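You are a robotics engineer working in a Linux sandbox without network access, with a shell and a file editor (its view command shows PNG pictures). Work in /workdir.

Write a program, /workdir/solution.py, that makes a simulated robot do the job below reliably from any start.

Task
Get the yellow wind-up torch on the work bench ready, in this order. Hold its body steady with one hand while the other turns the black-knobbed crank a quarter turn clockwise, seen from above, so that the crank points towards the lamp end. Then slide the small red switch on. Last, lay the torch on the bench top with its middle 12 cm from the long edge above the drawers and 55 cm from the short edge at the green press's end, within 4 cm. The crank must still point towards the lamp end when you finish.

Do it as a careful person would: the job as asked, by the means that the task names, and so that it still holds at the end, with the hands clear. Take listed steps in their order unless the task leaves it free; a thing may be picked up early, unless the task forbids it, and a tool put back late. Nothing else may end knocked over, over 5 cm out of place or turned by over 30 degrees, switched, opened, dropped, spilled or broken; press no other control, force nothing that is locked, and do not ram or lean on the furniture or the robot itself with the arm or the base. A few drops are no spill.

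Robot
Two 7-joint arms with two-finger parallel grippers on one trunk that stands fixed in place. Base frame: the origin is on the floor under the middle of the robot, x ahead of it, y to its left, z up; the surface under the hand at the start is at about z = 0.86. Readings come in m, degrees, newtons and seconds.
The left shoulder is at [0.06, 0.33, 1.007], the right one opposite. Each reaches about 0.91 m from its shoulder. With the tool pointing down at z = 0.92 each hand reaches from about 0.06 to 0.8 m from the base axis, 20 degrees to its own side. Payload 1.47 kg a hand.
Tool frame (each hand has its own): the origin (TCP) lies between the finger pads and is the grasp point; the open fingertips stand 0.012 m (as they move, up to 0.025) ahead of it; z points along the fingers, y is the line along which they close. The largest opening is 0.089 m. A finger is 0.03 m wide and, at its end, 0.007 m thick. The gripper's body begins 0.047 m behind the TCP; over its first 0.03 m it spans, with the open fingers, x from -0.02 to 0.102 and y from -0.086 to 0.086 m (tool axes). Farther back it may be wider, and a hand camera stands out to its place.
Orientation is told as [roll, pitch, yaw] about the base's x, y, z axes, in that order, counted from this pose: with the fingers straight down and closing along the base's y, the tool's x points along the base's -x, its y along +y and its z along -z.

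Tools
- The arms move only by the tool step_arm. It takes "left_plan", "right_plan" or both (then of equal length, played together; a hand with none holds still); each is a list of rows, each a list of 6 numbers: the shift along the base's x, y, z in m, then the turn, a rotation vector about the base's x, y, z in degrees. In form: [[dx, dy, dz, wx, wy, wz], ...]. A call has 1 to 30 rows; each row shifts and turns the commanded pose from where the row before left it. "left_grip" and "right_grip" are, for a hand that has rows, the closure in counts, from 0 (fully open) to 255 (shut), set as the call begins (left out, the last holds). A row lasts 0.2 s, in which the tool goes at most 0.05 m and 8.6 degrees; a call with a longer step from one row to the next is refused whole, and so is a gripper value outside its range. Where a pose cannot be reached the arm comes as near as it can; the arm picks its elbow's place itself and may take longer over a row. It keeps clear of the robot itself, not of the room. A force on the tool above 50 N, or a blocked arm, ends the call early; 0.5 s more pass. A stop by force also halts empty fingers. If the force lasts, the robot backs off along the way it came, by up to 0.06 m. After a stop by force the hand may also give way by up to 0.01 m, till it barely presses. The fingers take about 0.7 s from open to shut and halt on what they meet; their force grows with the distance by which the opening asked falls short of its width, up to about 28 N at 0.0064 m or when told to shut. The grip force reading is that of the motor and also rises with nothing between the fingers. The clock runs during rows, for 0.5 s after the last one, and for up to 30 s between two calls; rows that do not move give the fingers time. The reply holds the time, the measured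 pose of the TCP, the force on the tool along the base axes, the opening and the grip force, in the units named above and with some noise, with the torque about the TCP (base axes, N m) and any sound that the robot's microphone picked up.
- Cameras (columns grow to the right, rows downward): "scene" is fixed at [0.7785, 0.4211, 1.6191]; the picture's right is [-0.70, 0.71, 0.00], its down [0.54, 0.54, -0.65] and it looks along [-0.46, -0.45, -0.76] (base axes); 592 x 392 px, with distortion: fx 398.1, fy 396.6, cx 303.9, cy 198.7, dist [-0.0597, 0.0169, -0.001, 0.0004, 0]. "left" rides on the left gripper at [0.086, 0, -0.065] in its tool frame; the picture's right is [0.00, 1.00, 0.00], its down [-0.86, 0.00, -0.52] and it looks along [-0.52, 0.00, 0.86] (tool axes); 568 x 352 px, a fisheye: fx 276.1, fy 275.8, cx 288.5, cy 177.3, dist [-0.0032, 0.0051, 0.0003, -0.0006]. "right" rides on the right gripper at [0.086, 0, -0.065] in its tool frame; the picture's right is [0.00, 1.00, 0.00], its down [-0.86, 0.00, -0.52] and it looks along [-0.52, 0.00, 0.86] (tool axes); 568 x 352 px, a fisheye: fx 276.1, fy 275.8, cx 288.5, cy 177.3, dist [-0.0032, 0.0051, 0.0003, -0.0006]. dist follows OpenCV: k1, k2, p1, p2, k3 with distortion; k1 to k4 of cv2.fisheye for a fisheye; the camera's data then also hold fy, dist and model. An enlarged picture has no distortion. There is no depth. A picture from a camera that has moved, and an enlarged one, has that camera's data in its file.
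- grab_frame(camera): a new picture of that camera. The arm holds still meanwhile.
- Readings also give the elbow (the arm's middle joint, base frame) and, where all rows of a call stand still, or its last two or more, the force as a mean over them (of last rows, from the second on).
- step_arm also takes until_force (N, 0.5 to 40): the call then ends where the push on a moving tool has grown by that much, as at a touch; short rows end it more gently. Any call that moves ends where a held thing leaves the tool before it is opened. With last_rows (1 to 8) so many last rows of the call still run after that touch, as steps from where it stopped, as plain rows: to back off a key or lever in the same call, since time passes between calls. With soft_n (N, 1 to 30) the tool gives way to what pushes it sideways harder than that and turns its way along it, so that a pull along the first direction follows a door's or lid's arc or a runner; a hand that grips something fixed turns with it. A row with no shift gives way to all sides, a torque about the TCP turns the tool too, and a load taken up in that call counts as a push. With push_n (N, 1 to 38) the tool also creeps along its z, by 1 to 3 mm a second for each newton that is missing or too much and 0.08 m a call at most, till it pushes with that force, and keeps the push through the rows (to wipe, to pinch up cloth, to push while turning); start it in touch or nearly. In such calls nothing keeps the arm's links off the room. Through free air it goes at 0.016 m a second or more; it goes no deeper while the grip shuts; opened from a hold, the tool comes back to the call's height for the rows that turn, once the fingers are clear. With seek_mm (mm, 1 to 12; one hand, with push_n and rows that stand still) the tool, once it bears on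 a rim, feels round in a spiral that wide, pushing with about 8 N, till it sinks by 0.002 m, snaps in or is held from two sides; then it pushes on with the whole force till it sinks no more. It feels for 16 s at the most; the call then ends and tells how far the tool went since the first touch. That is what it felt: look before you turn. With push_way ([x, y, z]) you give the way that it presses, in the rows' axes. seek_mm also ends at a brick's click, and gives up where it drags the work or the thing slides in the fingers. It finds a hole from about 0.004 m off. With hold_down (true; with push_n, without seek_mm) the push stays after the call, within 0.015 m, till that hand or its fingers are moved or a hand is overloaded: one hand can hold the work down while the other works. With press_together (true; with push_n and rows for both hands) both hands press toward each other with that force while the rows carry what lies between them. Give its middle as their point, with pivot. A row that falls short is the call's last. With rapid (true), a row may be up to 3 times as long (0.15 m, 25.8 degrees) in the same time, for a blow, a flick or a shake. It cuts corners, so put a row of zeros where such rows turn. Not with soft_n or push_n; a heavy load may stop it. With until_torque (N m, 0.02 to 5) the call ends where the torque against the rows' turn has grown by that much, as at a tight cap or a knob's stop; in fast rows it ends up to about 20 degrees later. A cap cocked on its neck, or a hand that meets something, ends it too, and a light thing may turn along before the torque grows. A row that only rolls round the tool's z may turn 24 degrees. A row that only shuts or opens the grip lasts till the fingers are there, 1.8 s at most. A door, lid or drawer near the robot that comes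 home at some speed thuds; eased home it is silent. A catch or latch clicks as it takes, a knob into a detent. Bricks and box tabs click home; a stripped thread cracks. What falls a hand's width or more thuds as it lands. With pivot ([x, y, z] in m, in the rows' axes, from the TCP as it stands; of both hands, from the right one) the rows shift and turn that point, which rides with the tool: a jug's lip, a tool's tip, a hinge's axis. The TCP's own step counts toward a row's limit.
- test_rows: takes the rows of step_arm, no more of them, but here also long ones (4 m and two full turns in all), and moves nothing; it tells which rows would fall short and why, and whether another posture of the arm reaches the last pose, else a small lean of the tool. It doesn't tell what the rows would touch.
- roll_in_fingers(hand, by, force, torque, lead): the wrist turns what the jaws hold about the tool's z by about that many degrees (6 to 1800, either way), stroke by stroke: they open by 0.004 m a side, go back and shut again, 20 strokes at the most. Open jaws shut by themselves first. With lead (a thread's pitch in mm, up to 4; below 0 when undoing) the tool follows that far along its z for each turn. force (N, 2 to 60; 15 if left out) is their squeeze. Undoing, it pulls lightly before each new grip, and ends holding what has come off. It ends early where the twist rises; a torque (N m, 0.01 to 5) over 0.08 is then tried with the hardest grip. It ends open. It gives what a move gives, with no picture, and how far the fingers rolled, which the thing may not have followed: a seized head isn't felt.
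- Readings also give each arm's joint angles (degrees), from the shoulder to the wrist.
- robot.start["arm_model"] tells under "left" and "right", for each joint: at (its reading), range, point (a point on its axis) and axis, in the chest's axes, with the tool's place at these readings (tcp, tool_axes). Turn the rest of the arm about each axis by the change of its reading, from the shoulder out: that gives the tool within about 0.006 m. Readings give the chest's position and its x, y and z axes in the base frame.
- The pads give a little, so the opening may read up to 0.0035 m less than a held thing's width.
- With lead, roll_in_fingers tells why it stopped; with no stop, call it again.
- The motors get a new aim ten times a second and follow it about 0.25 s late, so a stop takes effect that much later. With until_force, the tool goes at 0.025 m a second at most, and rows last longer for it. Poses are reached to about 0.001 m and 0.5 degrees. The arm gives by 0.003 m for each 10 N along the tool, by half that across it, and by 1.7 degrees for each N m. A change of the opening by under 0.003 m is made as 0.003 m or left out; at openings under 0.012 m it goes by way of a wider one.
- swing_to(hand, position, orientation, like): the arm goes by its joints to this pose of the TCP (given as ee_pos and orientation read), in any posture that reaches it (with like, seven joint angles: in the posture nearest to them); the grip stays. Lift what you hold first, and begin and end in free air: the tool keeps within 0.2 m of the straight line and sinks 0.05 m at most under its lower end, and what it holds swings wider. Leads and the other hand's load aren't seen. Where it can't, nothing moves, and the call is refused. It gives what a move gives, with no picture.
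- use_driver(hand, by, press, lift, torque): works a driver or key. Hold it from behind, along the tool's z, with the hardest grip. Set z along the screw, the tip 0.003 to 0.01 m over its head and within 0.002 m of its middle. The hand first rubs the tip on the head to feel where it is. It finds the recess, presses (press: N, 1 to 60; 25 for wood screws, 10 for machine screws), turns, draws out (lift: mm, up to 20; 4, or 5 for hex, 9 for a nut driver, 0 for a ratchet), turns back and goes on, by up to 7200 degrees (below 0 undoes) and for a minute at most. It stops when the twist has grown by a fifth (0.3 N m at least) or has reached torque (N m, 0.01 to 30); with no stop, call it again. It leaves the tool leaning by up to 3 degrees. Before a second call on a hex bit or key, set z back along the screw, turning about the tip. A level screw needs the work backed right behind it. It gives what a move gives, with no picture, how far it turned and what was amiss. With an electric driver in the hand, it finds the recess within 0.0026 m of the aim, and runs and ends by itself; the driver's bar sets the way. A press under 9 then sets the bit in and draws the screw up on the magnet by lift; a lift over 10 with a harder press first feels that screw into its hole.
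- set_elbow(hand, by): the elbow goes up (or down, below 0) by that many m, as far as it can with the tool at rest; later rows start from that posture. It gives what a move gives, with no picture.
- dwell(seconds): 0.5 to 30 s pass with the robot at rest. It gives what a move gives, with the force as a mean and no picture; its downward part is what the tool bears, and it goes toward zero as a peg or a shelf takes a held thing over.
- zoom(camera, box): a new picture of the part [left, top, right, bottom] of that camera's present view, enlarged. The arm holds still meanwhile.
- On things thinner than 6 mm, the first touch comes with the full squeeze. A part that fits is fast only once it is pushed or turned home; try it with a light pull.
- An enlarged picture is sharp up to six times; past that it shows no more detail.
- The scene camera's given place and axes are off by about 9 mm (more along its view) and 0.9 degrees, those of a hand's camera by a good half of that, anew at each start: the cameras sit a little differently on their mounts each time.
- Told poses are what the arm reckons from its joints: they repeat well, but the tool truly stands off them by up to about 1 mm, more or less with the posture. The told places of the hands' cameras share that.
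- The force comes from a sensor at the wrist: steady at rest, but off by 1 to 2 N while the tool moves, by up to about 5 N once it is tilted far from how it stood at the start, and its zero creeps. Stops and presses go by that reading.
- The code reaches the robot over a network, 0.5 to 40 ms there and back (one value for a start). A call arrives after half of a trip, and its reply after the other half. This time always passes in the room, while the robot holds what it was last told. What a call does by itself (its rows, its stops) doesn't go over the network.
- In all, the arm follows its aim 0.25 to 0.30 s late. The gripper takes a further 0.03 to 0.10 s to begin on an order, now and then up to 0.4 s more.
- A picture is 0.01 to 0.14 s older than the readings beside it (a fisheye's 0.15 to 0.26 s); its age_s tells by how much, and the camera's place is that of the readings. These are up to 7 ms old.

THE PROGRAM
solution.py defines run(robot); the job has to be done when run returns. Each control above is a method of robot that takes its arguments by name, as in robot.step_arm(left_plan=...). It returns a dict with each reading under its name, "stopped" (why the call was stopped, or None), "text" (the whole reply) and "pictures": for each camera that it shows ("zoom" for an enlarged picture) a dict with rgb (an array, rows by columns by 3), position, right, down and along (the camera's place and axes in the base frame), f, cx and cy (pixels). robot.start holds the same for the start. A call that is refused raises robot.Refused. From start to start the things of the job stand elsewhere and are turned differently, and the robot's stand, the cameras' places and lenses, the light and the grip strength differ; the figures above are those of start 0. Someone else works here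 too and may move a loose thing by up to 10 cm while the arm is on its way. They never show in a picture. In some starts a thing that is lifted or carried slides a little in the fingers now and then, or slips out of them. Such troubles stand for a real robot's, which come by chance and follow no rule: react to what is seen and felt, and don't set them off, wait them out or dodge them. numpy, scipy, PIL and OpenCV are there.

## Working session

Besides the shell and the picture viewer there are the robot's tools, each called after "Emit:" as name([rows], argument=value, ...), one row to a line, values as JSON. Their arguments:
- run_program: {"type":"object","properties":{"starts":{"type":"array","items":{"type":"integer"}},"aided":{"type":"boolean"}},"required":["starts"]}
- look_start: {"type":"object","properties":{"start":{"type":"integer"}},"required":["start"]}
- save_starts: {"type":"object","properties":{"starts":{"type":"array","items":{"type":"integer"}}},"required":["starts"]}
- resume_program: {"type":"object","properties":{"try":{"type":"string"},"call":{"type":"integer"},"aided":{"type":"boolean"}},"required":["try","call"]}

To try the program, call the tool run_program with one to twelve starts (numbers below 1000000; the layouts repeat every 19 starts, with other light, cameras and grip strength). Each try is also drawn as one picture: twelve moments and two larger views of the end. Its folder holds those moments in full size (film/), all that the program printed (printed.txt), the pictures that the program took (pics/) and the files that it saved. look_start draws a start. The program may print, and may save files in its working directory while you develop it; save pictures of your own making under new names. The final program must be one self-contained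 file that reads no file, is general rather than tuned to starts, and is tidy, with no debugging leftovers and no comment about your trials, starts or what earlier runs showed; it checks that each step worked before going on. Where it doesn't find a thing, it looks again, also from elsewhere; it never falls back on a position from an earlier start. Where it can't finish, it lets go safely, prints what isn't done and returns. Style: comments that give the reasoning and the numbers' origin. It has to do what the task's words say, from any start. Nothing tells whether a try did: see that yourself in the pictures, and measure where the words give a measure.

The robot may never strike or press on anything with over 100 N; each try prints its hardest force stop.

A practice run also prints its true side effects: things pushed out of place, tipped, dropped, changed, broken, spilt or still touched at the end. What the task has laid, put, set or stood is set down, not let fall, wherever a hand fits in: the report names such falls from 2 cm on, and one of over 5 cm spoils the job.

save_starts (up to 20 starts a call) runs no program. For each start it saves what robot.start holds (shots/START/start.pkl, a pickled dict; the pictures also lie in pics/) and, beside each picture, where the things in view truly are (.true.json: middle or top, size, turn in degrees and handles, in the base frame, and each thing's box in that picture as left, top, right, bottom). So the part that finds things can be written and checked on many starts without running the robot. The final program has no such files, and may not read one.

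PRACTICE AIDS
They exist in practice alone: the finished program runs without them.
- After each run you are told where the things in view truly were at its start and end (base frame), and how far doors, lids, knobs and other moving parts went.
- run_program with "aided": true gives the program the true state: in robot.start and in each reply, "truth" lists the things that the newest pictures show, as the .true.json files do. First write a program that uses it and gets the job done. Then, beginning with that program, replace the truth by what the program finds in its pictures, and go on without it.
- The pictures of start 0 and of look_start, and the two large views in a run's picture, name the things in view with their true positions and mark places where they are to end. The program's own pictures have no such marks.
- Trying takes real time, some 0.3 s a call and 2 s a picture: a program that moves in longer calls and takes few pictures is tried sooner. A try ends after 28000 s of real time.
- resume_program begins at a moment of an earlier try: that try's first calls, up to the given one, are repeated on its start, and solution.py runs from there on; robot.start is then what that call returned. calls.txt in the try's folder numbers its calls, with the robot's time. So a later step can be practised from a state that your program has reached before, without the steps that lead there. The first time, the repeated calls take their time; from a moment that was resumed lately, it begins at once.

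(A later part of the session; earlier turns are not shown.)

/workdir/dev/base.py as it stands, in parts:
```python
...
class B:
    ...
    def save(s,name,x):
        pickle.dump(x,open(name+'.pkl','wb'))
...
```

```bash
cd /workdir && cat runs/007_start0/printed.txt; cut -c1-330 runs/007_start0/log.txt | grep -v picture
```

```text
1 4.4 find_scene/park/move r 19  [0.3, -0.4507, 1.1697] [-0.1, 0.0, -135.2] F [0.3, 0.0, 0.3] w 0.0888 q [14, -41, -22, 114, -15, 104, -51] | oF [0.0, -0.1, -0.3] oT [0.01, 0.0, 0.01] ow 0.0888 
      TEXT right joints allow a turn about the tool's z of: [340.0, -200.0]
2 7.2 calibrate/observe/move l 8  [0.4086, 0.0445, 1.0247] [0.1, 0.1, 0.0] F [0.2, -0.5, -0.2] w 0.0888 q [44, -5, -5, 113, 0, 72, -140] | oF [0.3, -0.1, 0.3] oT [0.01, 0.04, -0.01] ow 0.0888 
      TEXT left joints allow a turn about the tool's z of: [30.0, -310.0]
      SEEN [0.413  0.0354 0.861 ] yaw 17.8 crank 90.3 slide -0.4 {'body': 0.98, 'lamp': 0.6, 'switch': 0.94, 'knob': 1.0} TRUE [0.414, 0.041, 0.883] 18.0 0.0 -0.0
5 11.8 calibrate/observe/move l 13  [0.4141, 0.0985, 1.0089] [0.2, 30.2, 90.2] F [0.1, -0.6, -0.2] w 0.0888 q [32, -19, -11, 135, 30, 56, -84] | oF [0.0, -0.2, 0.2] oT [0.04, 0.0, 0.0] ow 0.0888 
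      TEXT left joints allow a turn about the tool's z of: [160.0, -270.0]
      SEEN [0.4185 0.0404 0.864 ] yaw 18.1 crank 89.8 slide -0.2 {'body': 1.0, 'lamp': 1.0, 'switch': 1.0, 'knob': 1.0} TRUE [0.414, 0.041, 0.883] 18.0 0.0 -0.0
8 16.3 calibrate/observe/move l 13  [0.4176, 0.0396, 1.0249] [0.2, -0.2, -179.9] F [0.2, -0.3, -0.2] w 0.0888 q [16, -4, 23, 111, 2, 72, 38] | oF [0.4, -0.3, -0.1] oT [0.04, 0.05, 0.0] ow 0.0888 
      TEXT left joints allow a turn about the tool's z of: [210.0, -130.0]
      SEEN [0.4158 0.0456 0.8634] yaw 17.6 crank 90.8 slide 0.0 {'body': 1.0, 'lamp': 1.0, 'switch': 0.0, 'knob': 1.0} TRUE [0.414, 0.041, 0.883] 18.0 0.0 -0.0
11 22.7 carry/grasp/observe/move l 22  [0.4041, 0.0369, 0.9634] [-0.2, 0.0, 17.4] F [0.1, -0.2, -0.2] w 0.0888 q [22, -3, 18, 121, 1, 62, -123] | oF [0.1, -0.2, 0.1] oT [0.02, 0.01, -0.01] ow 0.0888 
      TEXT left joints allow a turn about the tool's z of: [50.0, -300.0]
      SEEN [0.4136 0.041  0.86  ] yaw 17.7 crank 91.3 slide 0.0 {'body': 1.0, 'lamp': 0.43, 'switch': 0.94, 'knob': 0.93} TRUE [0.414, 0.041, 0.883] 18.0 0.0 -0.0
14 24.9 carry/grasp/reach/move l 1  [0.404, 0.0386, 0.9632] [-0.2, 0.0, 17.5] F [0.0, 0.2, -0.2] w 0.0888 q [22, -4, 18, 121, 1, 62, -123] | oF [0.2, -0.1, 0.0] oT [0.02, 0.03, 0.0] ow 0.0888 
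      TEXT left joints allow a turn about the tool's z of: [50.0, -300.0]
15 28.1 carry/grasp/move l 5 {'until_force': 6} [0.404, 0.0381, 0.8983] [0.2, -0.2, 18.0] F [-0.3, 0.0, -0.2] w 0.0888 q [22, 2, 19, 127, -1, 51, -121] | oF [0.1, -0.1, 0.0] oT [0.02, 0.01, 0.0] ow 0.0888 
      TEXT left joints allow a turn about the tool's z of: [50.0, -290.0]
      SEEN [0.4125 0.0412 0.8615] yaw 17.6 crank 91.3 slide 0.3 {'body': 0.71, 'lamp': 0.57, 'switch': 0.75, 'knob': 0.0} TRUE [0.414, 0.041, 0.883] 18.0 0.0 -0.0
18 30.7 carry/grasp/grip l 2 {'left_grip': 255} [0.4042, 0.038, 0.8984] [0.2, -0.3, 18.0] F [-0.8, 0.5, 1.1] w 0.052 q [22, 1, 19, 127, -1, 51, -121] | oF [0.2, -0.2, 0.0] oT [0.03, 0.03, 0.0] ow 0.0888 
      TEXT left joints allow a turn about the tool's z of: [50.0, -290.0]
19 32.1 carry/move l 4  [0.4041, 0.038, 0.916] [0.2, -0.2, 18.0] F [0.0, -0.4, -2.9] w 0.052 q [22, 0, 19, 126, 0, 54, -121] | oF [0.1, -0.2, -0.1] oT [0.02, 0.01, 0.0] ow 0.0888 
      TEXT left joints allow a turn about the tool's z of: [50.0, -290.0]
20 35.7 carry/move l 15  [0.4003, -0.0504, 0.9165] [-0.2, 0.0, 89.9] F [0.0, -0.3, -2.9] w 0.052 q [30, 11, 19, 113, -4, 57, -39] | oF [0.3, -0.1, -0.3] oT [0.02, 0.05, 0.0] ow 0.0888 
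      TEXT left joints allow a turn about the tool's z of: [140.0, -220.0]
21 39.2 carry/set_down/move l 15 {'until_force': 4} [0.3995, -0.0509, 0.8985] [-0.1, -0.1, 89.9] F [0.2, -0.1, -1.9] w 0.052 q [30, 12, 19, 114, -5, 54, -38] | oF [0.3, -0.1, -0.2] oT [0.01, 0.06, 0.0] ow 0.0888 STOP stopped in row 15 (left hand): the force on the tool changed by as much as was asked; the commanded pose now lies
      TEXT left joints allow a turn about the tool's z of: [140.0, -220.0] / stopped in row 15 (left hand): the force on the tool changed by as much as was asked; the commanded pose now lies on the row's line, as far along as the tool got
22 40.5 carry/release/grip l 2 {'left_grip': 0} [0.3995, -0.0509, 0.8985] [-0.1, -0.1, 89.9] F [0.1, -0.4, -0.4] w 0.0884 q [30, 12, 19, 114, -5, 54, -38] | oF [0.4, 0.0, -0.2] oT [0.0, 0.06, 0.0] ow 0.0888 
      TEXT left joints allow a turn about the tool's z of: [140.0, -220.0]
23 42.0 carry/release/back_off/move l 5  [0.3997, -0.0507, 0.9684] [-0.1, 0.0, 89.9] F [0.1, -0.1, -0.1] w 0.0884 q [30, 8, 20, 108, -3, 65, -40] | oF [0.2, 0.0, -0.2] oT [-0.01, 0.04, 0.0] ow 0.0888 
      TEXT left joints allow a turn about the tool's z of: [140.0, -210.0]
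24 43.1 carry/observe/move l 2  [0.3997, -0.0405, 1.0254] [-0.1, 0.0, 89.9] F [0.1, -0.1, -0.6] w 0.0884 q [29, 5, 20, 102, -2, 74, -41] | oF [0.1, 0.1, -0.1] oT [-0.01, 0.02, 0.0] ow 0.0888 
      TEXT left joints allow a turn about the tool's z of: [130.0, -210.0]
      SEEN [ 0.3999 -0.0417  0.8597] yaw 89.6 crank 90.7 slide -0.0 {'body': 1.0, 'lamp': 0.53, 'switch': 1.0, 'knob': 1.0} TRUE [0.4, -0.041, 0.883] 90.0 -0.0 0.0
28 49.6 park/move l 14  [0.3002, 0.45, 1.1694] [0.3, 0.4, 134.8] F [-0.2, -0.1, -0.4] w 0.0884 q [4, -39, -18, 114, -11, 103, -57] | oF [0.3, -0.1, -0.1] oT [0.02, 0.05, -0.01] ow 0.0888 
      TEXT left joints allow a turn about the tool's z of: [200.0, -340.0]
29 52.2 calibrate/observe/move r 10  [0.4004, -0.1039, 1.0078] [0.2, 29.7, -89.8] F [0.8, 0.2, 0.2] w 0.0888 q [47, -24, -24, 139, 22, 53, -77] | oF [0.1, -0.4, -0.4] oT [0.06, 0.01, 0.0] ow 0.0884 
      TEXT right joints allow a turn about the tool's z of: [270.0, -160.0]
      SEEN [ 0.3968 -0.0426  0.8679] yaw 89.6 crank 89.9 slide 0.1 {'body': 1.0, 'lamp': 1.0, 'switch': 1.0, 'knob': 1.0} TRUE [0.4, -0.041, 0.883] 90.0 -0.0 0.0
32 56.8 calibrate/observe/move r 13  [0.3963, -0.0433, 1.0249] [-0.2, 0.5, 180.0] F [0.4, -0.2, -0.1] w 0.0888 q [26, -8, 13, 116, 2, 71, 39] | oF [0.0, 0.0, 0.0] oT [0.0, -0.01, 0.01] ow 0.0884 
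      TEXT right joints allow a turn about the tool's z of: [140.0, -210.0]
      SEEN [ 0.4006 -0.0395  0.8677] yaw 89.6 crank 91.0 slide 0.6 {'body': 1.0, 'lamp': 0.93, 'switch': 1.0, 'knob': 0.91} TRUE [0.4, -0.041, 0.883] 90.0 -0.0 0.0
35 61.5 calibrate/observe/move r 13  [0.4017, -0.0391, 1.0249] [-0.1, -0.2, 89.8] F [0.2, 0.2, 0.2] w 0.0888 q [21, -6, 18, 114, 2, 72, 129] | oF [0.4, 0.0, -0.1] oT [-0.01, 0.05, 0.0] ow 0.0884 
      TEXT right joints allow a turn about the tool's z of: [40.0, -300.0]
      SEEN [ 0.4007 -0.0423  0.8666] yaw 89.7 crank 89.2 slide -0.2 {'body': 1.0, 'lamp': 0.6, 'switch': 1.0, 'knob': 1.0} TRUE [0.4, -0.041, 0.883] 90.0 -0.0 0.0
39 68.4 park/move r 19  [0.3003, -0.4504, 1.1688] [0.0, 0.1, -134.8] F [0.0, -0.3, -0.1] w 0.0888 q [40, -50, -32, 113, -25, 110, -36] | oF [0.1, -0.3, -0.3] oT [0.04, 0.03, 0.01] ow 0.0884 
      TEXT right joints allow a turn about the tool's z of: [340.0, -200.0]
40 72.0 hold_tail/grasp/observe/move l 11  [0.4, 0.0952, 0.9362] [0.4, 59.8, 90.2] F [0.0, -0.5, -0.5] w 0.0884 q [74, -23, -61, 150, 61, 45, -124] | oF [0.2, 0.0, -0.1] oT [0.01, 0.04, 0.0] ow 0.0888 
      TEXT left joints allow a turn about the tool's z of: [140.0, -300.0]
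      SEEN [ 0.4    -0.0412  0.8607] yaw 90.3 crank 88.6 slide 2.0 {'body': 1.0, 'lamp': 1.0, 'switch': 0.0, 'knob': 1.0} TRUE [0.4, -0.041, 0.883] 90.0 -0.0 0.0
43 74.3 hold_tail/grasp/reach/move l 1  [0.3993, 0.0947, 0.936] [-0.3, 60.1, 90.0] F [0.2, -0.6, -0.5] w 0.0884 q [74, -24, -60, 150, 62, 44, -124] | oF [0.2, 0.1, -0.1] oT [0.0, 0.03, 0.0] ow 0.0888 
      TEXT left joints allow a turn about the tool's z of: [140.0, -300.0]
44 78.6 hold_tail/grasp/move l 7 {'until_force': 6} [0.4003, 0.0147, 0.8909] [-0.4, 60.1, 89.9] F [-0.1, -0.9, -0.4] w 0.0884 q [95, 2, -71, 144, 92, 54, -139] | oF [0.1, -0.1, -0.3] oT [0.01, 0.01, 0.0] ow 0.0888 
      TEXT left joints allow a turn about the tool's z of: [30.0, -310.0]
      SEEN [ 0.3988 -0.0406  0.8609] yaw 90.3 crank 89.5 slide 2.0 {'body': 0.92, 'lamp': 1.0, 'switch': 0.0, 'knob': 0.93} TRUE [0.4, -0.041, 0.883] 90.0 -0.0 0.0
47 81.7 hold_tail/grasp/grip l 2 {'left_grip': 255} [0.4005, 0.0148, 0.8916] [0.2, 59.8, 90.5] F [0.3, -0.5, -0.5] w 0.052 q [95, 2, -71, 144, 91, 54, -138] | oF [0.2, 0.1, -0.1] oT [-0.01, 0.03, 0.0] ow 0.0888 
      TEXT left joints allow a turn about the tool's z of: [30.0, -310.0]
48 86.1 turn_crank/observe/move r 19  [0.3994, -0.0622, 1.0229] [0.3, -9.9, 90.4] F [0.4, 0.4, 0.3] w 0.0888 q [22, -13, 11, 123, 12, 65, 118] | oF [-1.1, -0.8, 1.4] oT [0.14, 0.03, 0.01] ow 0.052 
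      TEXT right joints allow a turn about the tool's z of: [60.0, -300.0]
      SEEN [ 0.3998 -0.0406  0.8592] yaw 89.4 crank 89.7 slide -0.2 {'body': 0.93, 'lamp': 0.43, 'switch': 0.88, 'knob': 0.71} TRUE [0.4, -0.041, 0.883] 90.0 -0.2 0.0
51 89.0 turn_crank/grip r 2 {'right_grip': 153} [0.3992, -0.0622, 1.0229] [0.2, -10.0, 90.0] F [0.2, 0.0, 0.4] w 0.0356 q [22, -14, 11, 123, 12, 65, 118] | oF [0.4, -1.1, -0.5] oT [-0.09, -0.08, -0.02] ow 0.052 
      TEXT right joints allow a turn about the tool's z of: [60.0, -300.0]
52 92.0 turn_crank/move r 12  [0.4627, -0.0153, 1.0328] [-0.2, -25.2, 178.2] F [-0.2, 0.0, 0.0] w 0.0356 q [24, 26, 10, 71, 10, 103, 36] | oF [-0.7, -0.2, 0.6] oT [-0.17, -0.04, -0.08] ow 0.052 
      TEXT right joints allow a turn about the tool's z of: [150.0, -250.0]
53 93.0 turn_crank/reach/move r 2  [0.4634, -0.0159, 0.9723] [0.3, -25.0, 177.9] F [0.1, 0.0, 0.1] w 0.0356 q [24, 26, 10, 81, 10, 94, 34] | oF [-0.7, -0.5, 0.1] oT [-0.17, -0.1, -0.05] ow 0.052 
      TEXT right joints allow a turn about the tool's z of: [150.0, -220.0]
54 94.8 turn_crank/move r 3 {'until_force': 6} [0.4505, -0.0141, 0.9454] [-0.1, -24.7, 178.1] F [0.2, -0.3, -0.5] w 0.0356 q [24, 24, 10, 88, 10, 88, 34] | oF [-0.3, 0.8, 0.8] oT [0.12, -0.01, 0.01] ow 0.052 
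      TEXT right joints allow a turn about the tool's z of: [150.0, -260.0]
55 96.0 turn_crank/grip r 2 {'right_grip': 255} [0.4506, -0.0141, 0.9454] [0.0, -24.7, 178.1] F [0.6, -0.5, 1.1] w 0.02 q [24, 24, 10, 88, 10, 88, 34] | oF [0.0, 0.5, 1.7] oT [0.35, -0.12, -0.09] ow 0.052 
      TEXT right joints allow a turn about the tool's z of: [150.0, -260.0]
56 101.2 turn_crank r 23  [0.4005, -0.0646, 0.945] [-0.4, -25.3, 89.3] F [3.4, 2.1, -0.2] w 0.0196 q [20, -14, 9, 140, 34, 45, 97] | oF [-2.6, -1.9, 0.2] oT [-0.05, -0.05, -0.06] ow 0.052 
      TEXT right joints allow a turn about the tool's z of: [80.0, -280.0]
57 102.6 turn_crank/grip r 2 {'right_grip': 153} [0.3998, -0.0641, 0.945] [-0.4, -25.3, 89.3] F [0.2, 0.1, -0.2] w 0.0356 q [20, -14, 9, 140, 34, 45, 98] | oF [0.3, -0.6, -0.2] oT [0.01, -0.1, 0.04] ow 0.052 
      TEXT right joints allow a turn about the tool's z of: [80.0, -280.0]
58 103.8 turn_crank/back_off/move r 3  [0.3991, -0.0817, 0.981] [-0.4, -25.3, 89.3] F [0.2, -0.1, -0.1] w 0.0356 q [21, -18, 5, 138, 31, 52, 99] | oF [-0.3, 0.0, 0.0] oT [0.1, -0.12, 0.04] ow 0.052 
      TEXT right joints allow a turn about the tool's z of: [80.0, -340.0]
59 105.2 turn_crank/grip r 2 {'right_grip': 0} [0.3991, -0.0817, 0.9811] [-0.3, -25.3, 89.3] F [0.1, 0.1, 0.0] w 0.0884 q [21, -18, 5, 138, 31, 52, 99] | oF [-0.3, -1.2, 0.9] oT [0.13, -0.13, -0.03] ow 0.052 
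      TEXT right joints allow a turn about the tool's z of: [80.0, -340.0]
60 106.4 turn_crank/observe/move r 3  [0.3997, -0.062, 1.0234] [-0.2, -9.8, 89.0] F [-0.3, 0.3, 0.1] w 0.0884 q [19, -14, 14, 123, 12, 65, 119] | oF [0.1, -0.8, -0.4] oT [-0.04, -0.05, 0.06] ow 0.052 
      TEXT right joints allow a turn about the tool's z of: [60.0, -300.0]
      SEEN [ 0.3996 -0.0404  0.8591] yaw 89.8 crank 4.2 slide -0.3 {'body': 0.94, 'lamp': 0.43, 'switch': 0.75, 'knob': 1.0} TRUE [0.401, -0.041, 0.883] 90.0 86.4 0.0
63 109.2 turn_crank/grip r 2 {'right_grip': 153} [0.3997, -0.0621, 1.0234] [-0.1, -9.9, 89.1] F [0.0, 0.3, 0.0] w 0.0352 q [19, -14, 14, 123, 13, 65, 119] | oF [-0.2, -0.3, -0.3] oT [-0.12, -0.11, -0.05] ow 0.052 
      TEXT right joints allow a turn about the tool's z of: [60.0, -300.0]
64 110.4 turn_crank/move r 3  [0.4039, -0.075, 1.0326] [0.1, -25.2, 94.0] F [-0.1, -0.1, -0.1] w 0.0352 q [20, -18, 5, 129, 28, 62, 99] | oF [-0.9, -0.3, 0.7] oT [-0.12, -0.11, -0.06] ow 0.052 
      TEXT right joints allow a turn about the tool's z of: [80.0, -340.0]
65 111.4 turn_crank/reach/move r 2  [0.4043, -0.0764, 0.9723] [0.1, -24.8, 94.1] F [0.2, 0.2, -0.2] w 0.0352 q [20, -15, 6, 136, 31, 54, 95] | oF [0.2, -0.4, 0.3] oT [0.14, -0.15, 0.03] ow 0.052 
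      TEXT right joints allow a turn about the tool's z of: [80.0, -280.0]
66 113.2 turn_crank/move r 3 {'until_force': 6} [0.4029, -0.0634, 0.9454] [0.0, -24.7, 94.1] F [0.2, 0.6, 0.3] w 0.0352 q [22, -12, 7, 138, 33, 48, 94] | oF [-1.4, -0.9, 1.6] oT [0.13, -0.14, 0.01] ow 0.052 
      TEXT right joints allow a turn about the tool's z of: [80.0, -270.0]
67 114.6 turn_crank/grip r 2 {'right_grip': 255} [0.4029, -0.0633, 0.9453] [0.0, -24.7, 94.1] F [-0.1, 0.7, 0.5] w 0.02 q [22, -12, 7, 138, 33, 48, 94] | oF [0.5, -1.0, -0.4] oT [-0.01, -0.08, 0.0] ow 0.052 
      TEXT right joints allow a turn about the tool's z of: [80.0, -270.0]
68 115.6 turn_crank r 2  [0.3995, -0.0635, 0.9451] [-0.1, -25.4, 89.9] F [0.0, 0.9, 0.0] w 0.02 q [22, -14, 8, 140, 34, 46, 97] | oF [0.6, -0.6, -0.2] oT [0.07, -0.16, -0.18] ow 0.052 
      TEXT right joints allow a turn about the tool's z of: [80.0, -280.0]
69 116.8 turn_crank/grip r 2 {'right_grip': 153} [0.3999, -0.0635, 0.9452] [-0.1, -25.4, 89.7] F [0.0, 0.4, -0.2] w 0.0356 q [22, -14, 8, 140, 34, 46, 97] | oF [-0.2, -0.2, 1.7] oT [-0.05, 0.03, -0.12] ow 0.052 
      TEXT right joints allow a turn about the tool's z of: [80.0, -280.0]
70 118.0 turn_crank/back_off/move r 3  [0.3992, -0.0802, 0.9815] [-0.1, -25.4, 89.7] F [0.1, 0.4, 0.0] w 0.0356 q [20, -18, 6, 138, 32, 53, 99] | oF [-0.7, -0.2, 1.0] oT [0.14, -0.11, -0.03] ow 0.052 
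      TEXT right joints allow a turn about the tool's z of: [80.0, -340.0]
71 119.4 turn_crank/grip r 2 {'right_grip': 0} [0.3992, -0.0804, 0.9815] [-0.1, -25.4, 89.7] F [-0.1, 0.3, 0.1] w 0.0888 q [20, -18, 6, 138, 31, 53, 98] | oF [0.4, -0.9, -0.3] oT [0.03, -0.02, 0.01] ow 0.052 
      TEXT right joints allow a turn about the tool's z of: [80.0, -340.0]
72 120.7 turn_crank/observe/move r 3  [0.4001, -0.0628, 1.023] [-0.2, -10.0, 89.6] F [0.3, 0.4, 0.4] w 0.0888 q [18, -14, 15, 124, 13, 65, 118] | oF [-0.9, -0.8, 0.6] oT [0.13, -0.12, 0.0] ow 0.052 
      TEXT right joints allow a turn about the tool's z of: [60.0, -300.0]
      SEEN [ 0.3994 -0.0403  0.8593] yaw 89.8 crank 0.7 slide -0.3 {'body': 0.94, 'lamp': 0.43, 'switch': 0.75, 'knob': 1.0} TRUE [0.401, -0.041, 0.883] 90.0 89.8 0.0
75 123.7 slide_switch/grip r 2 {'right_grip': 255} [0.3999, -0.0627, 1.023] [-0.2, -10.1, 89.6] F [-0.1, 0.1, -0.1] w 0.0 q [18, -14, 15, 124, 13, 65, 118] | oF [-0.3, -0.5, 0.7] oT [-0.07, -0.08, -0.12] ow 0.052 
      TEXT right joints allow a turn about the tool's z of: [60.0, -300.0]
76 126.9 slide_switch/move r 13  [0.435, -0.0624, 1.0161] [15.4, 0.1, 179.7] F [0.1, 0.0, -0.2] w 0.0 q [24, 5, 18, 102, -13, 84, 45] | oF [0.5, -0.4, -0.5] oT [0.14, -0.01, -0.04] ow 0.052 
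      TEXT right joints allow a turn about the tool's z of: [130.0, -220.0]
77 127.9 slide_switch/reach/move r 2  [0.4343, -0.0624, 0.9576] [14.9, -0.1, -179.9] F [0.4, 0.3, -0.5] w 0.0 q [24, 6, 18, 110, -14, 74, 47] | oF [-0.4, -0.8, 0.6] oT [0.18, -0.11, -0.01] ow 0.052 
      TEXT right joints allow a turn about the tool's z of: [130.0, -220.0]
78 129.7 slide_switch/move r 3 {'until_force': 6} [0.4349, -0.0717, 0.9277] [14.9, -0.1, 179.6] F [0.2, -0.2, -0.3] w 0.0 q [23, 7, 18, 114, -14, 70, 47] | oF [-0.8, -0.9, -0.1] oT [0.1, -0.03, 0.02] ow 0.052 
      TEXT right joints allow a turn about the tool's z of: [130.0, -220.0]
79 130.8 slide_switch/move r 2  [0.4316, -0.0699, 0.9279] [15.0, 0.1, 179.9] F [0.2, -0.3, -0.6] w 0.0 q [23, 7, 18, 115, -14, 69, 48] | oF [-0.2, -1.0, 0.1] oT [0.12, -0.1, -0.04] ow 0.052 
      TEXT right joints allow a turn about the tool's z of: [130.0, -220.0]
80 131.6 slide_switch/move r 1  [0.4315, -0.071, 0.9281] [15.0, 0.1, 179.8] F [0.1, -0.4, -0.6] w 0.0 q [23, 7, 18, 115, -14, 69, 48] | oF [-0.5, -0.7, 0.3] oT [-0.02, -0.1, -0.08] ow 0.052 
      TEXT right joints allow a turn about the tool's z of: [130.0, -220.0]
81 132.8 slide_switch/move r 3  [0.4285, -0.0708, 0.9285] [15.0, 0.1, 179.8] F [0.6, -0.4, 0.0] w 0.0 q [23, 6, 18, 115, -14, 69, 48] | oF [0.2, -0.7, -0.8] oT [-0.02, 0.0, -0.12] ow 0.052 
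      TEXT right joints allow a turn about the tool's z of: [130.0, -220.0]
82 133.8 slide_switch/move r 2  [0.4272, -0.0708, 0.9286] [15.0, 0.2, 179.8] F [3.5, -1.5, -0.1] w 0.0 q [23, 6, 18, 116, -14, 69, 48] | oF [-2.8, -0.2, 0.6] oT [0.0, -0.04, -0.29] ow 0.052 
      TEXT right joints allow a turn about the tool's z of: [120.0, -220.0]
83 134.8 slide_switch/move r 2  [0.4244, -0.0707, 0.9281] [15.0, -0.2, 179.7] F [3.7, -1.2, 0.0] w 0.0 q [23, 6, 18, 116, -14, 70, 48] | oF [-3.7, -0.1, 0.3] oT [-0.17, -0.12, -0.4] ow 0.052 
      TEXT right joints allow a turn about the tool's z of: [120.0, -220.0]
84 135.8 slide_switch/move r 2  [0.4224, -0.0706, 0.9278] [15.0, -0.1, 179.7] F [2.9, -0.5, 0.3] w 0.0 q [23, 6, 18, 116, -14, 69, 48] | oF [-2.1, -0.8, -0.5] oT [-0.03, -0.03, -0.27] ow 0.052 
      TEXT right joints allow a turn about the tool's z of: [120.0, -220.0]
85 136.8 slide_switch/move r 2  [0.4201, -0.0702, 0.9279] [15.0, -0.1, 179.7] F [2.6, -0.5, 0.9] w 0.0 q [24, 5, 18, 116, -14, 69, 48] | oF [-2.3, -0.5, -0.1] oT [0.19, -0.1, -0.27] ow 0.052 
      TEXT right joints allow a turn about the tool's z of: [120.0, -220.0]
86 137.8 slide_switch/move r 2  [0.4183, -0.0705, 0.9278] [14.9, -0.1, 179.7] F [2.4, 0.4, -0.2] w 0.0 q [24, 5, 18, 117, -13, 69, 48] | oF [-1.9, -1.5, -0.5] oT [0.04, -0.05, -0.26] ow 0.052 
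      TEXT right joints allow a turn about the tool's z of: [120.0, -220.0]
87 138.8 slide_switch/move r 2  [0.4174, -0.071, 0.9288] [15.2, 0.4, -179.9] F [3.6, 0.4, -1.1] w 0.0 q [24, 4, 18, 117, -14, 69, 48] | oF [-2.9, -0.6, -0.2] oT [0.02, -0.1, -0.34] ow 0.052 
      TEXT right joints allow a turn about the tool's z of: [120.0, -220.0]
88 140.0 slide_switch/move r 3  [0.4146, -0.0718, 0.9287] [15.0, 0.1, 179.4] F [3.4, -1.6, 2.1] w 0.0 q [24, 4, 18, 118, -13, 69, 49] | oF [-3.7, -0.2, -0.5] oT [-0.22, 0.0, -0.36] ow 0.052 
      TEXT right joints allow a turn about the tool's z of: [120.0, -220.0] / heard: click
89 141.0 slide_switch/move r 2  [0.4329, -0.0703, 0.9268] [15.1, -0.1, 180.0] F [0.2, -0.2, -0.4] w 0.0 q [23, 7, 18, 114, -14, 70, 47] | oF [0.6, -0.6, -0.6] oT [0.03, -0.03, -0.01] ow 0.052 
      TEXT right joints allow a turn about the tool's z of: [130.0, -220.0]
90 142.4 slide_switch/back_off/move r 4  [0.4323, -0.0537, 0.9857] [15.0, -0.1, 180.0] F [0.1, 0.0, -0.3] w 0.0 q [24, 6, 19, 106, -13, 79, 47] | oF [-0.3, 0.3, 0.4] oT [0.09, -0.11, -0.01] ow 0.052 
      TEXT right joints allow a turn about the tool's z of: [130.0, -220.0]
91 144.0 slide_switch/grip r 2 {'right_grip': 0} [0.4328, -0.0541, 0.9858] [15.0, -0.1, 180.0] F [-0.1, -0.4, -0.3] w 0.0888 q [24, 6, 19, 106, -13, 79, 47] | oF [0.5, -0.7, -1.0] oT [-0.09, -0.09, 0.0] ow 0.052 
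      TEXT right joints allow a turn about the tool's z of: [130.0, -220.0]
92 147.2 slide_switch/observe/move r 13  [0.3994, -0.0619, 1.0231] [0.0, -10.3, 89.7] F [0.2, 0.0, 0.0] w 0.0888 q [18, -14, 15, 123, 13, 65, 118] | oF [-0.6, -0.4, 1.0] oT [-0.12, -0.12, -0.07] ow 0.052 
      TEXT right joints allow a turn about the tool's z of: [60.0, -300.0]
      SEEN [ 0.3996 -0.0398  0.8591] yaw 89.8 crank -1.2 slide 11.8 {'body': 0.98, 'lamp': 0.43, 'switch': 0.75, 'knob': 1.0} TRUE [0.4, -0.041, 0.883] 90.0 91.6 0.0119
95 153.1 park/move r 19  [0.3003, -0.4494, 1.1694] [-0.2, 0.1, -134.9] F [0.0, -0.2, -0.1] w 0.0888 q [37, -48, -31, 113, -24, 110, -38] | oF [-0.7, -0.3, 1.3] oT [0.17, -0.05, -0.04] ow 0.052 
      TEXT right joints allow a turn about the tool's z of: [340.0, -200.0]
96 154.5 release/grip l 2 {'left_grip': 0} [0.4001, 0.0154, 0.8911] [0.1, 59.8, 90.4] F [0.2, -0.7, -0.6] w 0.0884 q [94, 2, -71, 144, 91, 53, -138] | oF [0.0, 0.0, -0.3] oT [0.0, 0.0, 0.0] ow 0.0888 
      TEXT left joints allow a turn about the tool's z of: [30.0, -310.0]
97 156.3 release/back_off/move l 5  [0.3997, 0.0761, 0.9261] [0.1, 59.8, 90.4] F [0.4, -0.7, -0.7] w 0.0884 q [81, -21, -64, 149, 66, 42, -127] | oF [0.1, 0.1, -0.1] oT [-0.02, 0.02, 0.0] ow 0.0888 
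      TEXT left joints allow a turn about the tool's z of: [140.0, -300.0]
98 158.6 carry/grasp/observe/move l 8  [0.3996, -0.0498, 0.9633] [0.0, 0.1, 90.2] F [0.2, -0.1, -0.5] w 0.0884 q [71, 8, -24, 108, 4, 64, -44] | oF [0.1, 0.2, -0.3] oT [-0.04, 0.01, 0.0] ow 0.0888 
      TEXT left joints allow a turn about the tool's z of: [130.0, -220.0]
      SEEN [ 0.4001 -0.0407  0.8599] yaw 89.6 crank -2.1 slide 12.1 {'body': 1.0, 'lamp': 0.43, 'switch': 0.75, 'knob': 1.0} TRUE [0.4, -0.041, 0.883] 90.0 91.6 0.012
101 160.8 carry/grasp/reach/move l 1  [0.4001, -0.0514, 0.9629] [-0.2, -0.2, 89.2] F [0.3, -0.3, -0.8] w 0.0884 q [71, 9, -24, 108, 4, 64, -45] | oF [0.1, 0.0, -0.2] oT [0.0, 0.01, 0.0] ow 0.0888 
      TEXT left joints allow a turn about the tool's z of: [130.0, -220.0]
102 164.0 carry/grasp/move l 5 {'until_force': 6} [0.4004, -0.0505, 0.8969] [0.2, 0.2, 89.8] F [0.4, -0.1, -0.5] w 0.0884 q [69, 13, -22, 114, 6, 54, -47] | oF [0.3, 0.2, -0.2] oT [-0.03, 0.04, 0.0] ow 0.0888 
      TEXT left joints allow a turn about the tool's z of: [130.0, -250.0]
      SEEN [ 0.3992 -0.0414  0.861 ] yaw 89.7 crank -2.1 slide 12.0 {'body': 0.83, 'lamp': 0.5, 'switch': 0.75, 'knob': 0.25} TRUE [0.4, -0.041, 0.883] 90.0 91.6 0.012
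105 167.2 carry/grasp/grip l 2 {'left_grip': 255} [0.4005, -0.0504, 0.8972] [0.1, 0.2, 89.8] F [0.3, -0.8, -0.7] w 0.052 q [69, 13, -22, 114, 6, 54, -47] | oF [0.1, 0.1, -0.2] oT [-0.01, 0.02, 0.0] ow 0.0888 
      TEXT left joints allow a turn about the tool's z of: [130.0, -250.0]
106 168.6 carry/move l 4  [0.4002, -0.0501, 0.9153] [0.1, 0.2, 89.8] F [0.2, 0.0, -2.9] w 0.052 q [69, 11, -22, 113, 5, 57, -46] | oF [0.2, 0.1, -0.1] oT [-0.01, 0.03, 0.0] ow 0.0888 
      TEXT left joints allow a turn about the tool's z of: [130.0, -250.0]
107 174.0 carry/move l 24  [0.6304, 0.2057, 0.9167] [-0.1, -0.2, 44.3] F [-0.5, -0.8, 0.1] w 0.0524 q [35, 26, -27, 93, 13, 63, -132] | oF [0.1, 0.1, -0.3] oT [-0.01, 0.01, 0.0] ow 0.0888 
      TEXT left joints allow a turn about the tool's z of: [50.0, -330.0]
108 175.2 carry/set_down/move l 16 {'until_force': 4} [0.6308, 0.2062, 0.9168] [-0.1, -0.1, 44.4] F [0.3, -0.2, -2.2] w 0.0524 q [35, 27, -27, 93, 13, 63, -132] | oF [0.0, 0.0, -0.1] oT [-0.01, 0.01, 0.0] ow 0.0888 STOP stopped in row 3 (left hand): the force on the tool changed by as much as was asked; the commanded pose now li
      TEXT left joints allow a turn about the tool's z of: [50.0, -330.0] / stopped in row 3 (left hand): the force on the tool changed by as much as was asked; the commanded pose now lies on the row's line, as far along as the tool got
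109 176.6 carry/release/grip l 2 {'left_grip': 0} [0.6307, 0.2062, 0.9168] [0.0, -0.1, 44.4] F [0.3, -0.3, -0.7] w 0.0888 q [35, 27, -27, 93, 13, 63, -132] | oF [0.0, 0.1, -0.3] oT [-0.02, 0.0, 0.0] ow 0.0888 
      TEXT left joints allow a turn about the tool's z of: [50.0, -330.0]
110 178.2 carry/release/back_off/move l 5  [0.6308, 0.2064, 0.9869] [-0.1, -0.2, 44.4] F [0.4, -0.2, -0.8] w 0.0888 q [34, 24, -27, 85, 11, 74, -130] | oF [0.0, 0.3, -0.3] oT [-0.04, 0.0, 0.0] ow 0.0888 
      TEXT left joints allow a turn about the tool's z of: [50.0, -330.0]
111 179.3 carry/observe/move l 1  [0.6375, 0.2128, 1.0249] [-0.1, -0.2, 44.4] F [-0.2, -0.4, -0.6] w 0.0888 q [31, 25, -27, 77, 11, 80, -131] | oF [-0.2, 0.2, -0.1] oT [-0.03, -0.03, 0.0] ow 0.0888 
      TEXT left joints allow a turn about the tool's z of: [50.0, -330.0]
      SEEN [0.6257 0.2008 0.8607] yaw 44.8 crank -1.9 slide 12.2 {'body': 1.0, 'lamp': 1.0, 'switch': 1.0, 'knob': 1.0} TRUE [0.626, 0.201, 0.883] 45.0 91.2 0.012
114 186.5 carry/grasp/observe/move l 25  [0.6172, 0.1927, 0.9622] [-0.1, -0.1, -135.4] F [0.1, -0.6, -0.7] w 0.0888 q [57, 31, -57, 90, 27, 73, 41] | oF [-0.3, 0.1, -0.1] oT [-0.02, -0.05, 0.0] ow 0.0888 
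      TEXT left joints allow a turn about the tool's z of: [230.0, -150.0]
      SEEN [0.6272 0.2012 0.8609] yaw 44.8 crank -141.0 slide 0.0 {'body': 1.0, 'lamp': 1.0, 'switch': 0.0, 'knob': 0.0} TRUE [0.626, 0.201, 0.883] 45.0 91.2 0.012
117 188.6 carry/grasp/reach/move l 1  [0.6208, 0.1941, 0.9627] [0.0, -0.1, -135.0] F [0.2, -0.3, -0.5] w 0.0888 q [56, 32, -56, 89, 27, 74, 42] | oF [-0.4, 0.2, 0.0] oT [-0.03, -0.06, 0.0] ow 0.0888 
      TEXT left joints allow a turn about the tool's z of: [230.0, -150.0]
118 191.8 carry/grasp/move l 5 {'until_force': 6} [0.6198, 0.1941, 0.8984] [0.0, 0.5, -135.5] F [0.0, -0.3, -0.3] w 0.0888 q [57, 36, -55, 96, 31, 65, 39] | oF [-0.5, 0.2, -0.3] oT [-0.03, -0.08, 0.0] ow 0.0888 
      TEXT left joints allow a turn about the tool's z of: [230.0, -150.0]
      SEEN [0.6276 0.2011 0.8608] yaw 44.8 crank -146.5 slide 0.0 {'body': 1.0, 'lamp': 0.22, 'switch': 0.0, 'knob': 0.13} TRUE [0.626, 0.201, 0.883] 45.0 91.2 0.012
121 195.0 carry/grasp/grip l 2 {'left_grip': 255} [0.6199, 0.1942, 0.8984] [-0.1, 0.4, -135.5] F [0.1, -0.1, -0.8] w 0.052 q [57, 36, -55, 96, 31, 65, 39] | oF [-0.4, 0.2, -0.2] oT [-0.03, -0.07, 0.0] ow 0.0888 
      TEXT left joints allow a turn about the tool's z of: [230.0, -150.0]
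122 196.4 carry/move l 4  [0.6197, 0.194, 0.9158] [0.0, 0.4, -135.5] F [0.3, -0.5, -3.0] w 0.052 q [57, 34, -55, 94, 30, 67, 39] | oF [-0.4, 0.2, -0.2] oT [-0.03, -0.07, 0.0] ow 0.0888 
      TEXT left joints allow a turn about the tool's z of: [230.0, -150.0]
123 197.4 carry/move l 2  [0.6318, 0.2056, 0.9161] [-0.1, -0.2, -135.5] F [-0.1, -0.5, -3.0] w 0.052 q [54, 36, -54, 91, 31, 69, 38] | oF [-0.4, 0.2, -0.1] oT [-0.03, -0.06, 0.0] ow 0.0888 
      TEXT left joints allow a turn about the tool's z of: [230.0, -150.0]
124 200.9 carry/set_down/move l 15 {'until_force': 4} [0.6321, 0.2062, 0.8987] [-0.1, 0.0, -135.5] F [-0.2, 0.0, -1.7] w 0.052 q [53, 37, -53, 93, 32, 66, 37] | oF [-0.2, 0.1, -0.2] oT [-0.02, -0.03, 0.0] ow 0.0888 STOP stopped in row 15 (left hand): the force on the tool changed by as much as was asked; the commanded pose now l
      TEXT left joints allow a turn about the tool's z of: [230.0, -150.0] / stopped in row 15 (left hand): the force on the tool changed by as much as was asked; the commanded pose now lies on the row's line, as far along as the tool got
125 202.3 carry/release/grip l 2 {'left_grip': 0} [0.6321, 0.2062, 0.8988] [-0.1, 0.0, -135.5] F [0.1, -0.3, -0.6] w 0.0884 q [53, 37, -53, 93, 32, 66, 37] | oF [-0.2, 0.2, -0.3] oT [-0.04, -0.03, 0.0] ow 0.0888 
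      TEXT left joints allow a turn about the tool's z of: [230.0, -150.0]
126 203.9 carry/release/back_off/move l 5  [0.6319, 0.2062, 0.9682] [-0.1, 0.1, -135.4] F [-0.1, -0.3, -0.7] w 0.0884 q [53, 33, -55, 86, 27, 75, 40] | oF [-0.2, 0.2, -0.1] oT [-0.03, -0.04, 0.0] ow 0.0888 
      TEXT left joints allow a turn about the tool's z of: [230.0, -150.0]
127 205.0 carry/observe/move l 2  [0.6391, 0.2131, 1.0258] [0.1, -0.4, -135.5] F [0.0, -0.7, -0.8] w 0.0884 q [48, 33, -54, 75, 26, 85, 41] | oF [-0.5, 0.1, -0.2] oT [-0.01, -0.07, 0.0] ow 0.0888 
      TEXT left joints allow a turn about the tool's z of: [230.0, -150.0]
      SEEN [ 0.8593 -0.2426  0.8261] yaw -84.7 crank 14.1 slide 12.0 {'body': 0.05, 'lamp': 0.27, 'switch': 0.0, 'knob': 0.27} TRUE [0.639, 0.213, 0.883] 45.0 91.8 0.012
131 208.5 carry/observe/search/overviews/move l 1  [0.6387, 0.2125, 1.0596] [0.0, -0.4, -135.5] F [0.2, -0.2, -0.9] w 0.0884 q [45, 33, -53, 69, 26, 90, 42] | oF [0.0, 0.2, -0.1] oT [-0.04, 0.0, 0.0] ow 0.0888 
      TEXT left joints allow a turn about the tool's z of: [230.0, -140.0]
132 215.2 carry/observe/search/overviews/move l 30  [0.3514, 0.0, 1.2191] [0.1, 0.0, 0.2] F [0.2, -0.3, -0.6] w 0.0884 q [69, 1, -20, 74, 0, 106, -131] | oF [0.0, 0.1, -0.4] oT [-0.02, 0.0, 0.0] ow 0.0888 
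      TEXT left joints allow a turn about the tool's z of: [40.0, -300.0]
135 224.1 carry/observe/move l 30  [0.6332, 0.2055, 1.0245] [0.1, 0.1, -135.9] F [0.1, -0.3, -0.8] w 0.0884 q [45, 28, -45, 78, 20, 82, 45] | oF [-0.1, 0.1, -0.3] oT [-0.02, -0.01, 0.0] ow 0.0888 
      TEXT left joints allow a turn about the tool's z of: [230.0, -140.0]
      SEEN [0.6391 0.2126 0.8612] yaw 44.4 crank -1.4 slide 4.0 {'body': 1.0, 'lamp': 1.0, 'switch': 0.0, 'knob': 1.0} TRUE [0.639, 0.213, 0.883] 45.0 91.8 0.012
138 228.7 park/move l 12  [0.2991, 0.4511, 1.1691] [-0.3, 0.2, 134.9] F [0.0, -0.1, -0.6] w 0.0884 q [51, -56, -33, 112, -30, 115, -29] | oF [-0.1, -0.1, 0.0] oT [0.01, -0.02, 0.0] ow 0.0888 
      TEXT left joints allow a turn about the tool's z of: [190.0, -340.0]
```

View /workdir/runs/007_start0/film.png

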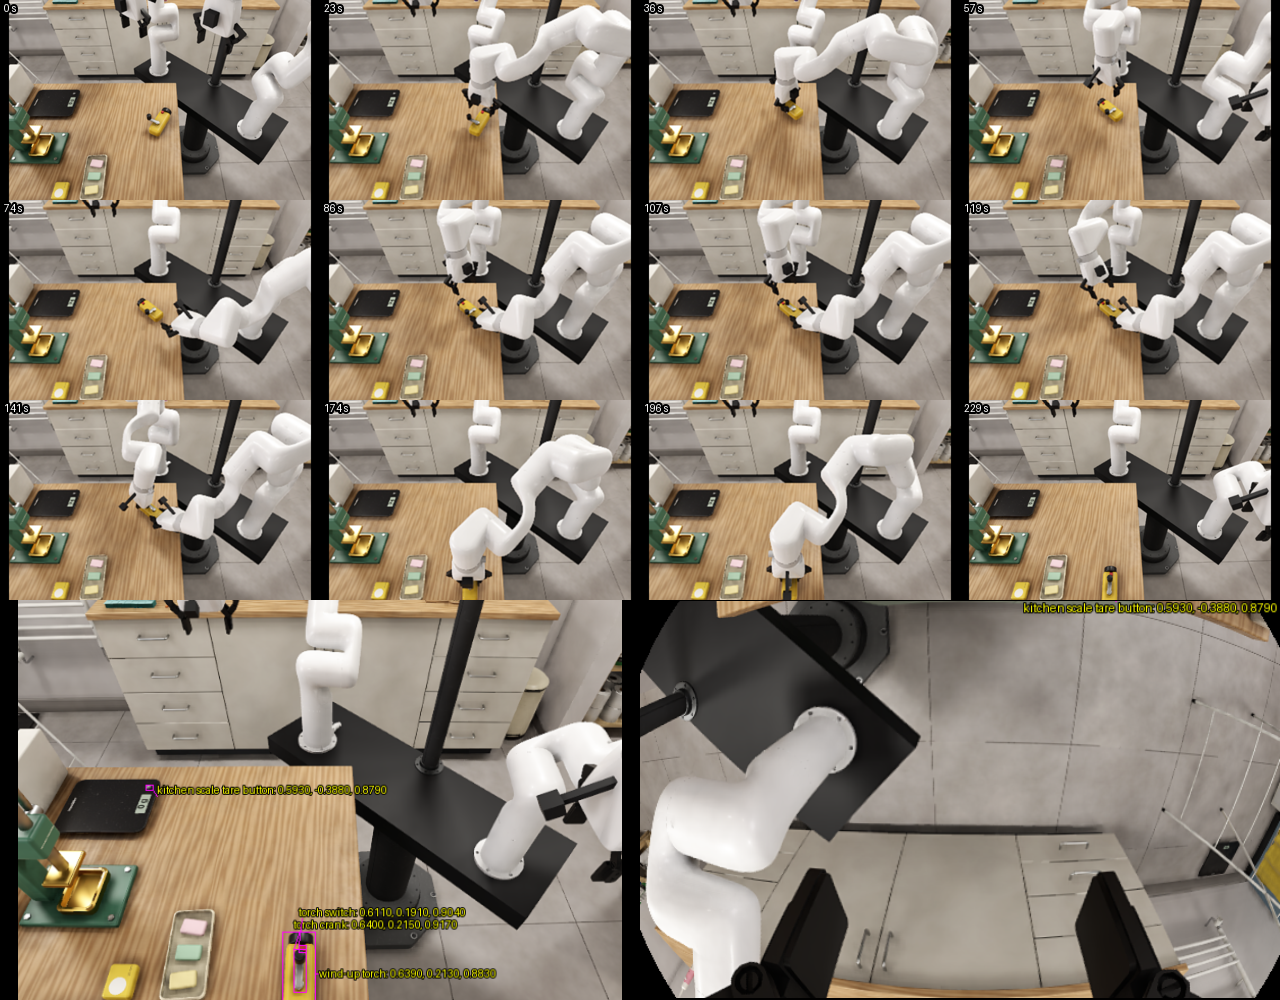

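```bash
cd /workdir && ls runs/007_start0/film runs/007_start0/pics | head -60; python3 - <<'E'
import pickle
from PIL import Image
V=pickle.load(open('/workdir/runs/007_start0/views.pkl','rb'))
for i,v in enumerate(V): print(i,v[2])
sel=[5,9,10,11,12,13,14,16,17,21]
im=Image.new('RGB',(568*2,352*5))
for k,i in enumerate(sel): im.paste(Image.fromarray(V[i][0]['rgb']),(568*(k%2),352*(k//2)))
im.save('/workdir/view/a.png')
E
```

```text
runs/007_start0/film:
00_0s.png
01_23s.png
02_36s.png
03_57s.png
04_74s.png
05_86s.png
06_107s.png
07_119s.png
08_141s.png
09_174s.png
10_196s.png
11_229s.png

runs/007_start0/pics:
000_left.json
000_left.png
000_right.json
000_right.png
000_scene.json
000_scene.png
005_left.json
005_left.png
009_left.json
009_left.png
012_left.json
012_left.png
016_left.json
016_left.png
021_left.json
021_left.png
033_left.json
033_left.png
038_right.json
038_right.png
042_right.json
042_right.png
047_right.json
047_right.png
052_left.json
052_left.png
058_left.json
058_left.png
063_right.json
063_right.png
078_right.json
078_right.png
092_right.json
092_right.png
115_right.json
115_right.png
122_left.json
122_left.png
127_left.json
127_left.png
137_left.json
137_left.png
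141_left.json
141_left.png
145_left.json
0 find_scene/<genexpr>
1 calibrate/observe/look
2 calibrate/observe/look
3 calibrate/observe/look
4 carry/grasp/observe/look
5 carry/grasp/look
6 carry/observe/look
7 calibrate/observe/look
8 calibrate/observe/look
9 calibrate/observe/look
10 hold_tail/grasp/observe/look
11 hold_tail/grasp/look
12 turn_crank/observe/look
13 turn_crank/observe/look
14 turn_crank/observe/look
15 slide_switch/observe/look
16 carry/grasp/observe/look
17 carry/grasp/look
18 carry/observe/look
19 carry/grasp/observe/look
20 carry/grasp/look
21 carry/observe/look
22 carry/observe/search/overviews/look
23 carry/observe/look
```

View /workdir/view/a.png

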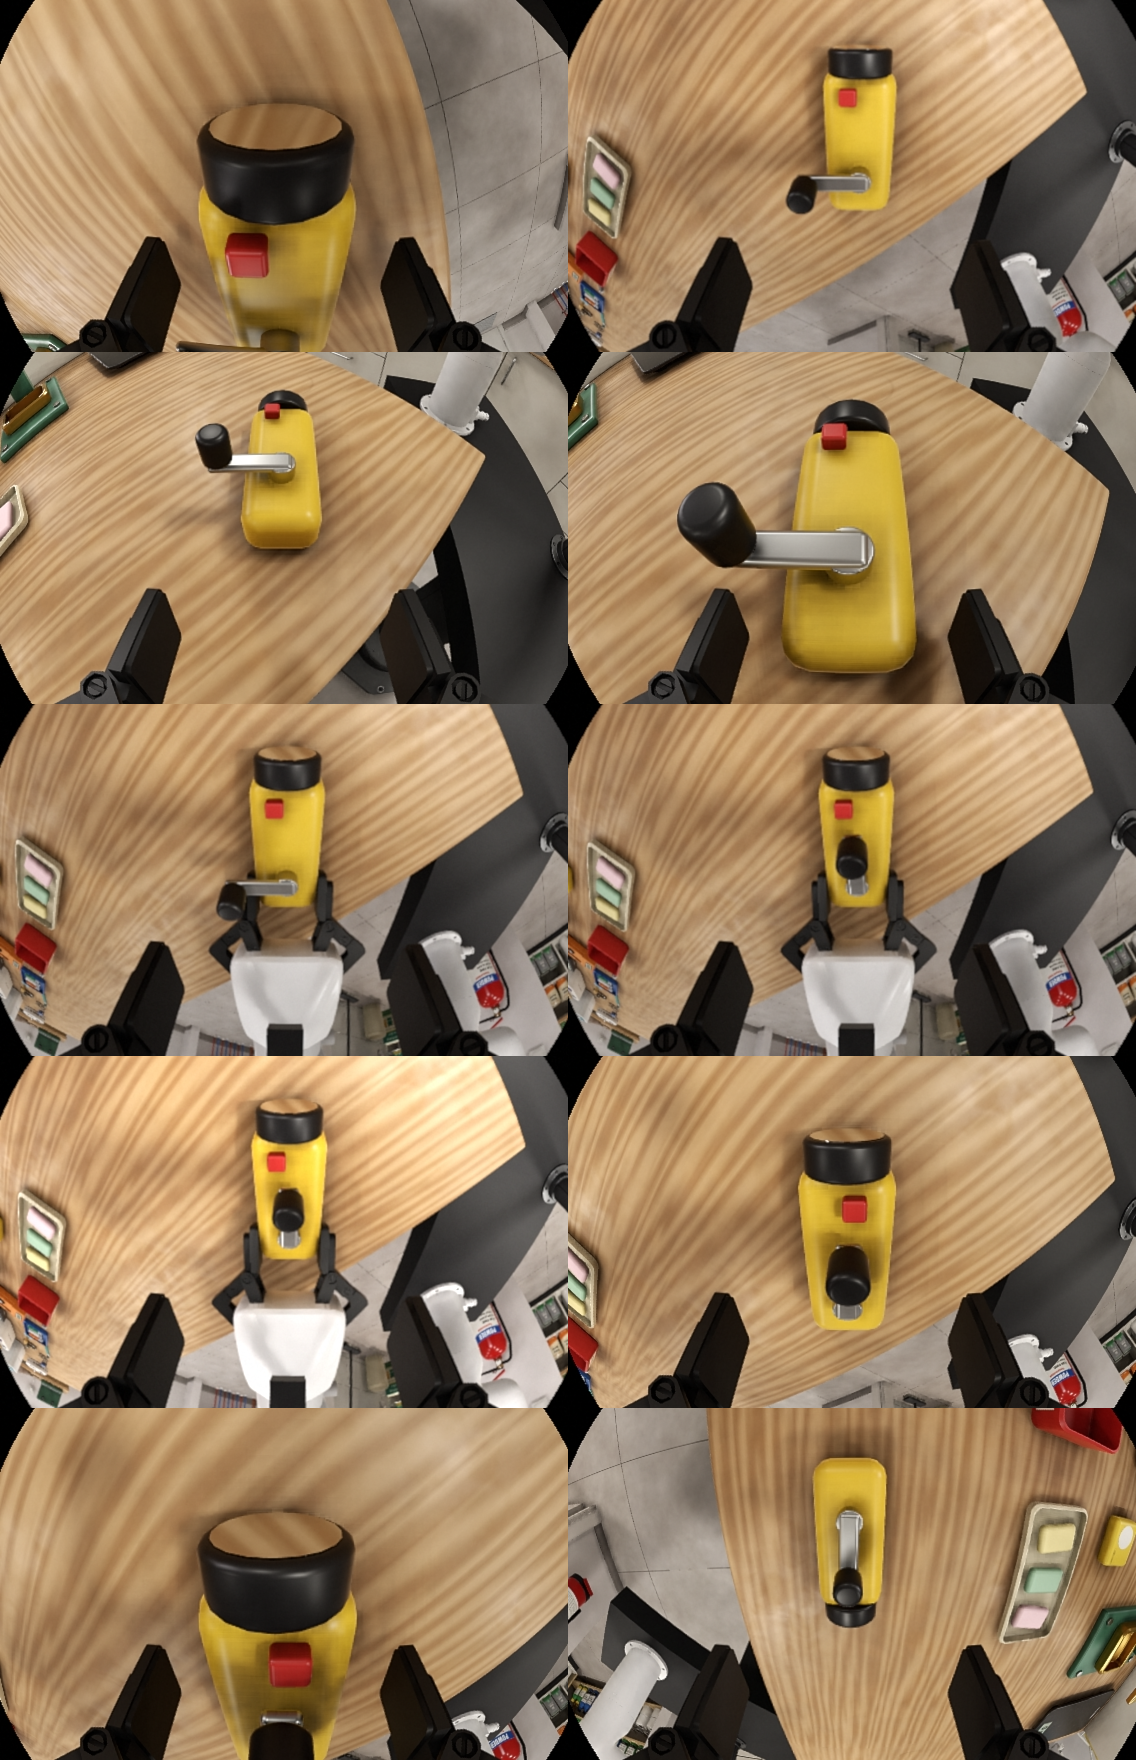

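```bash
cd /workdir && python3 - <<'E'
from PIL import Image
a=Image.open('runs/007_start0/film/09_174s.png');b=Image.open('runs/007_start0/film/08_141s.png');c=Image.open('runs/007_start0/film/06_107s.png')
print(a.size)
W,H=a.size
im=Image.new('RGB',(W*2,H*2))
im.paste(a,(0,0));im.paste(b,(W,0));im.paste(c,(0,H));im.paste(Image.open('runs/007_start0/film/04_74s.png'),(W,H));im.save('view/a.png')
E
```

```text
(640, 400)
```

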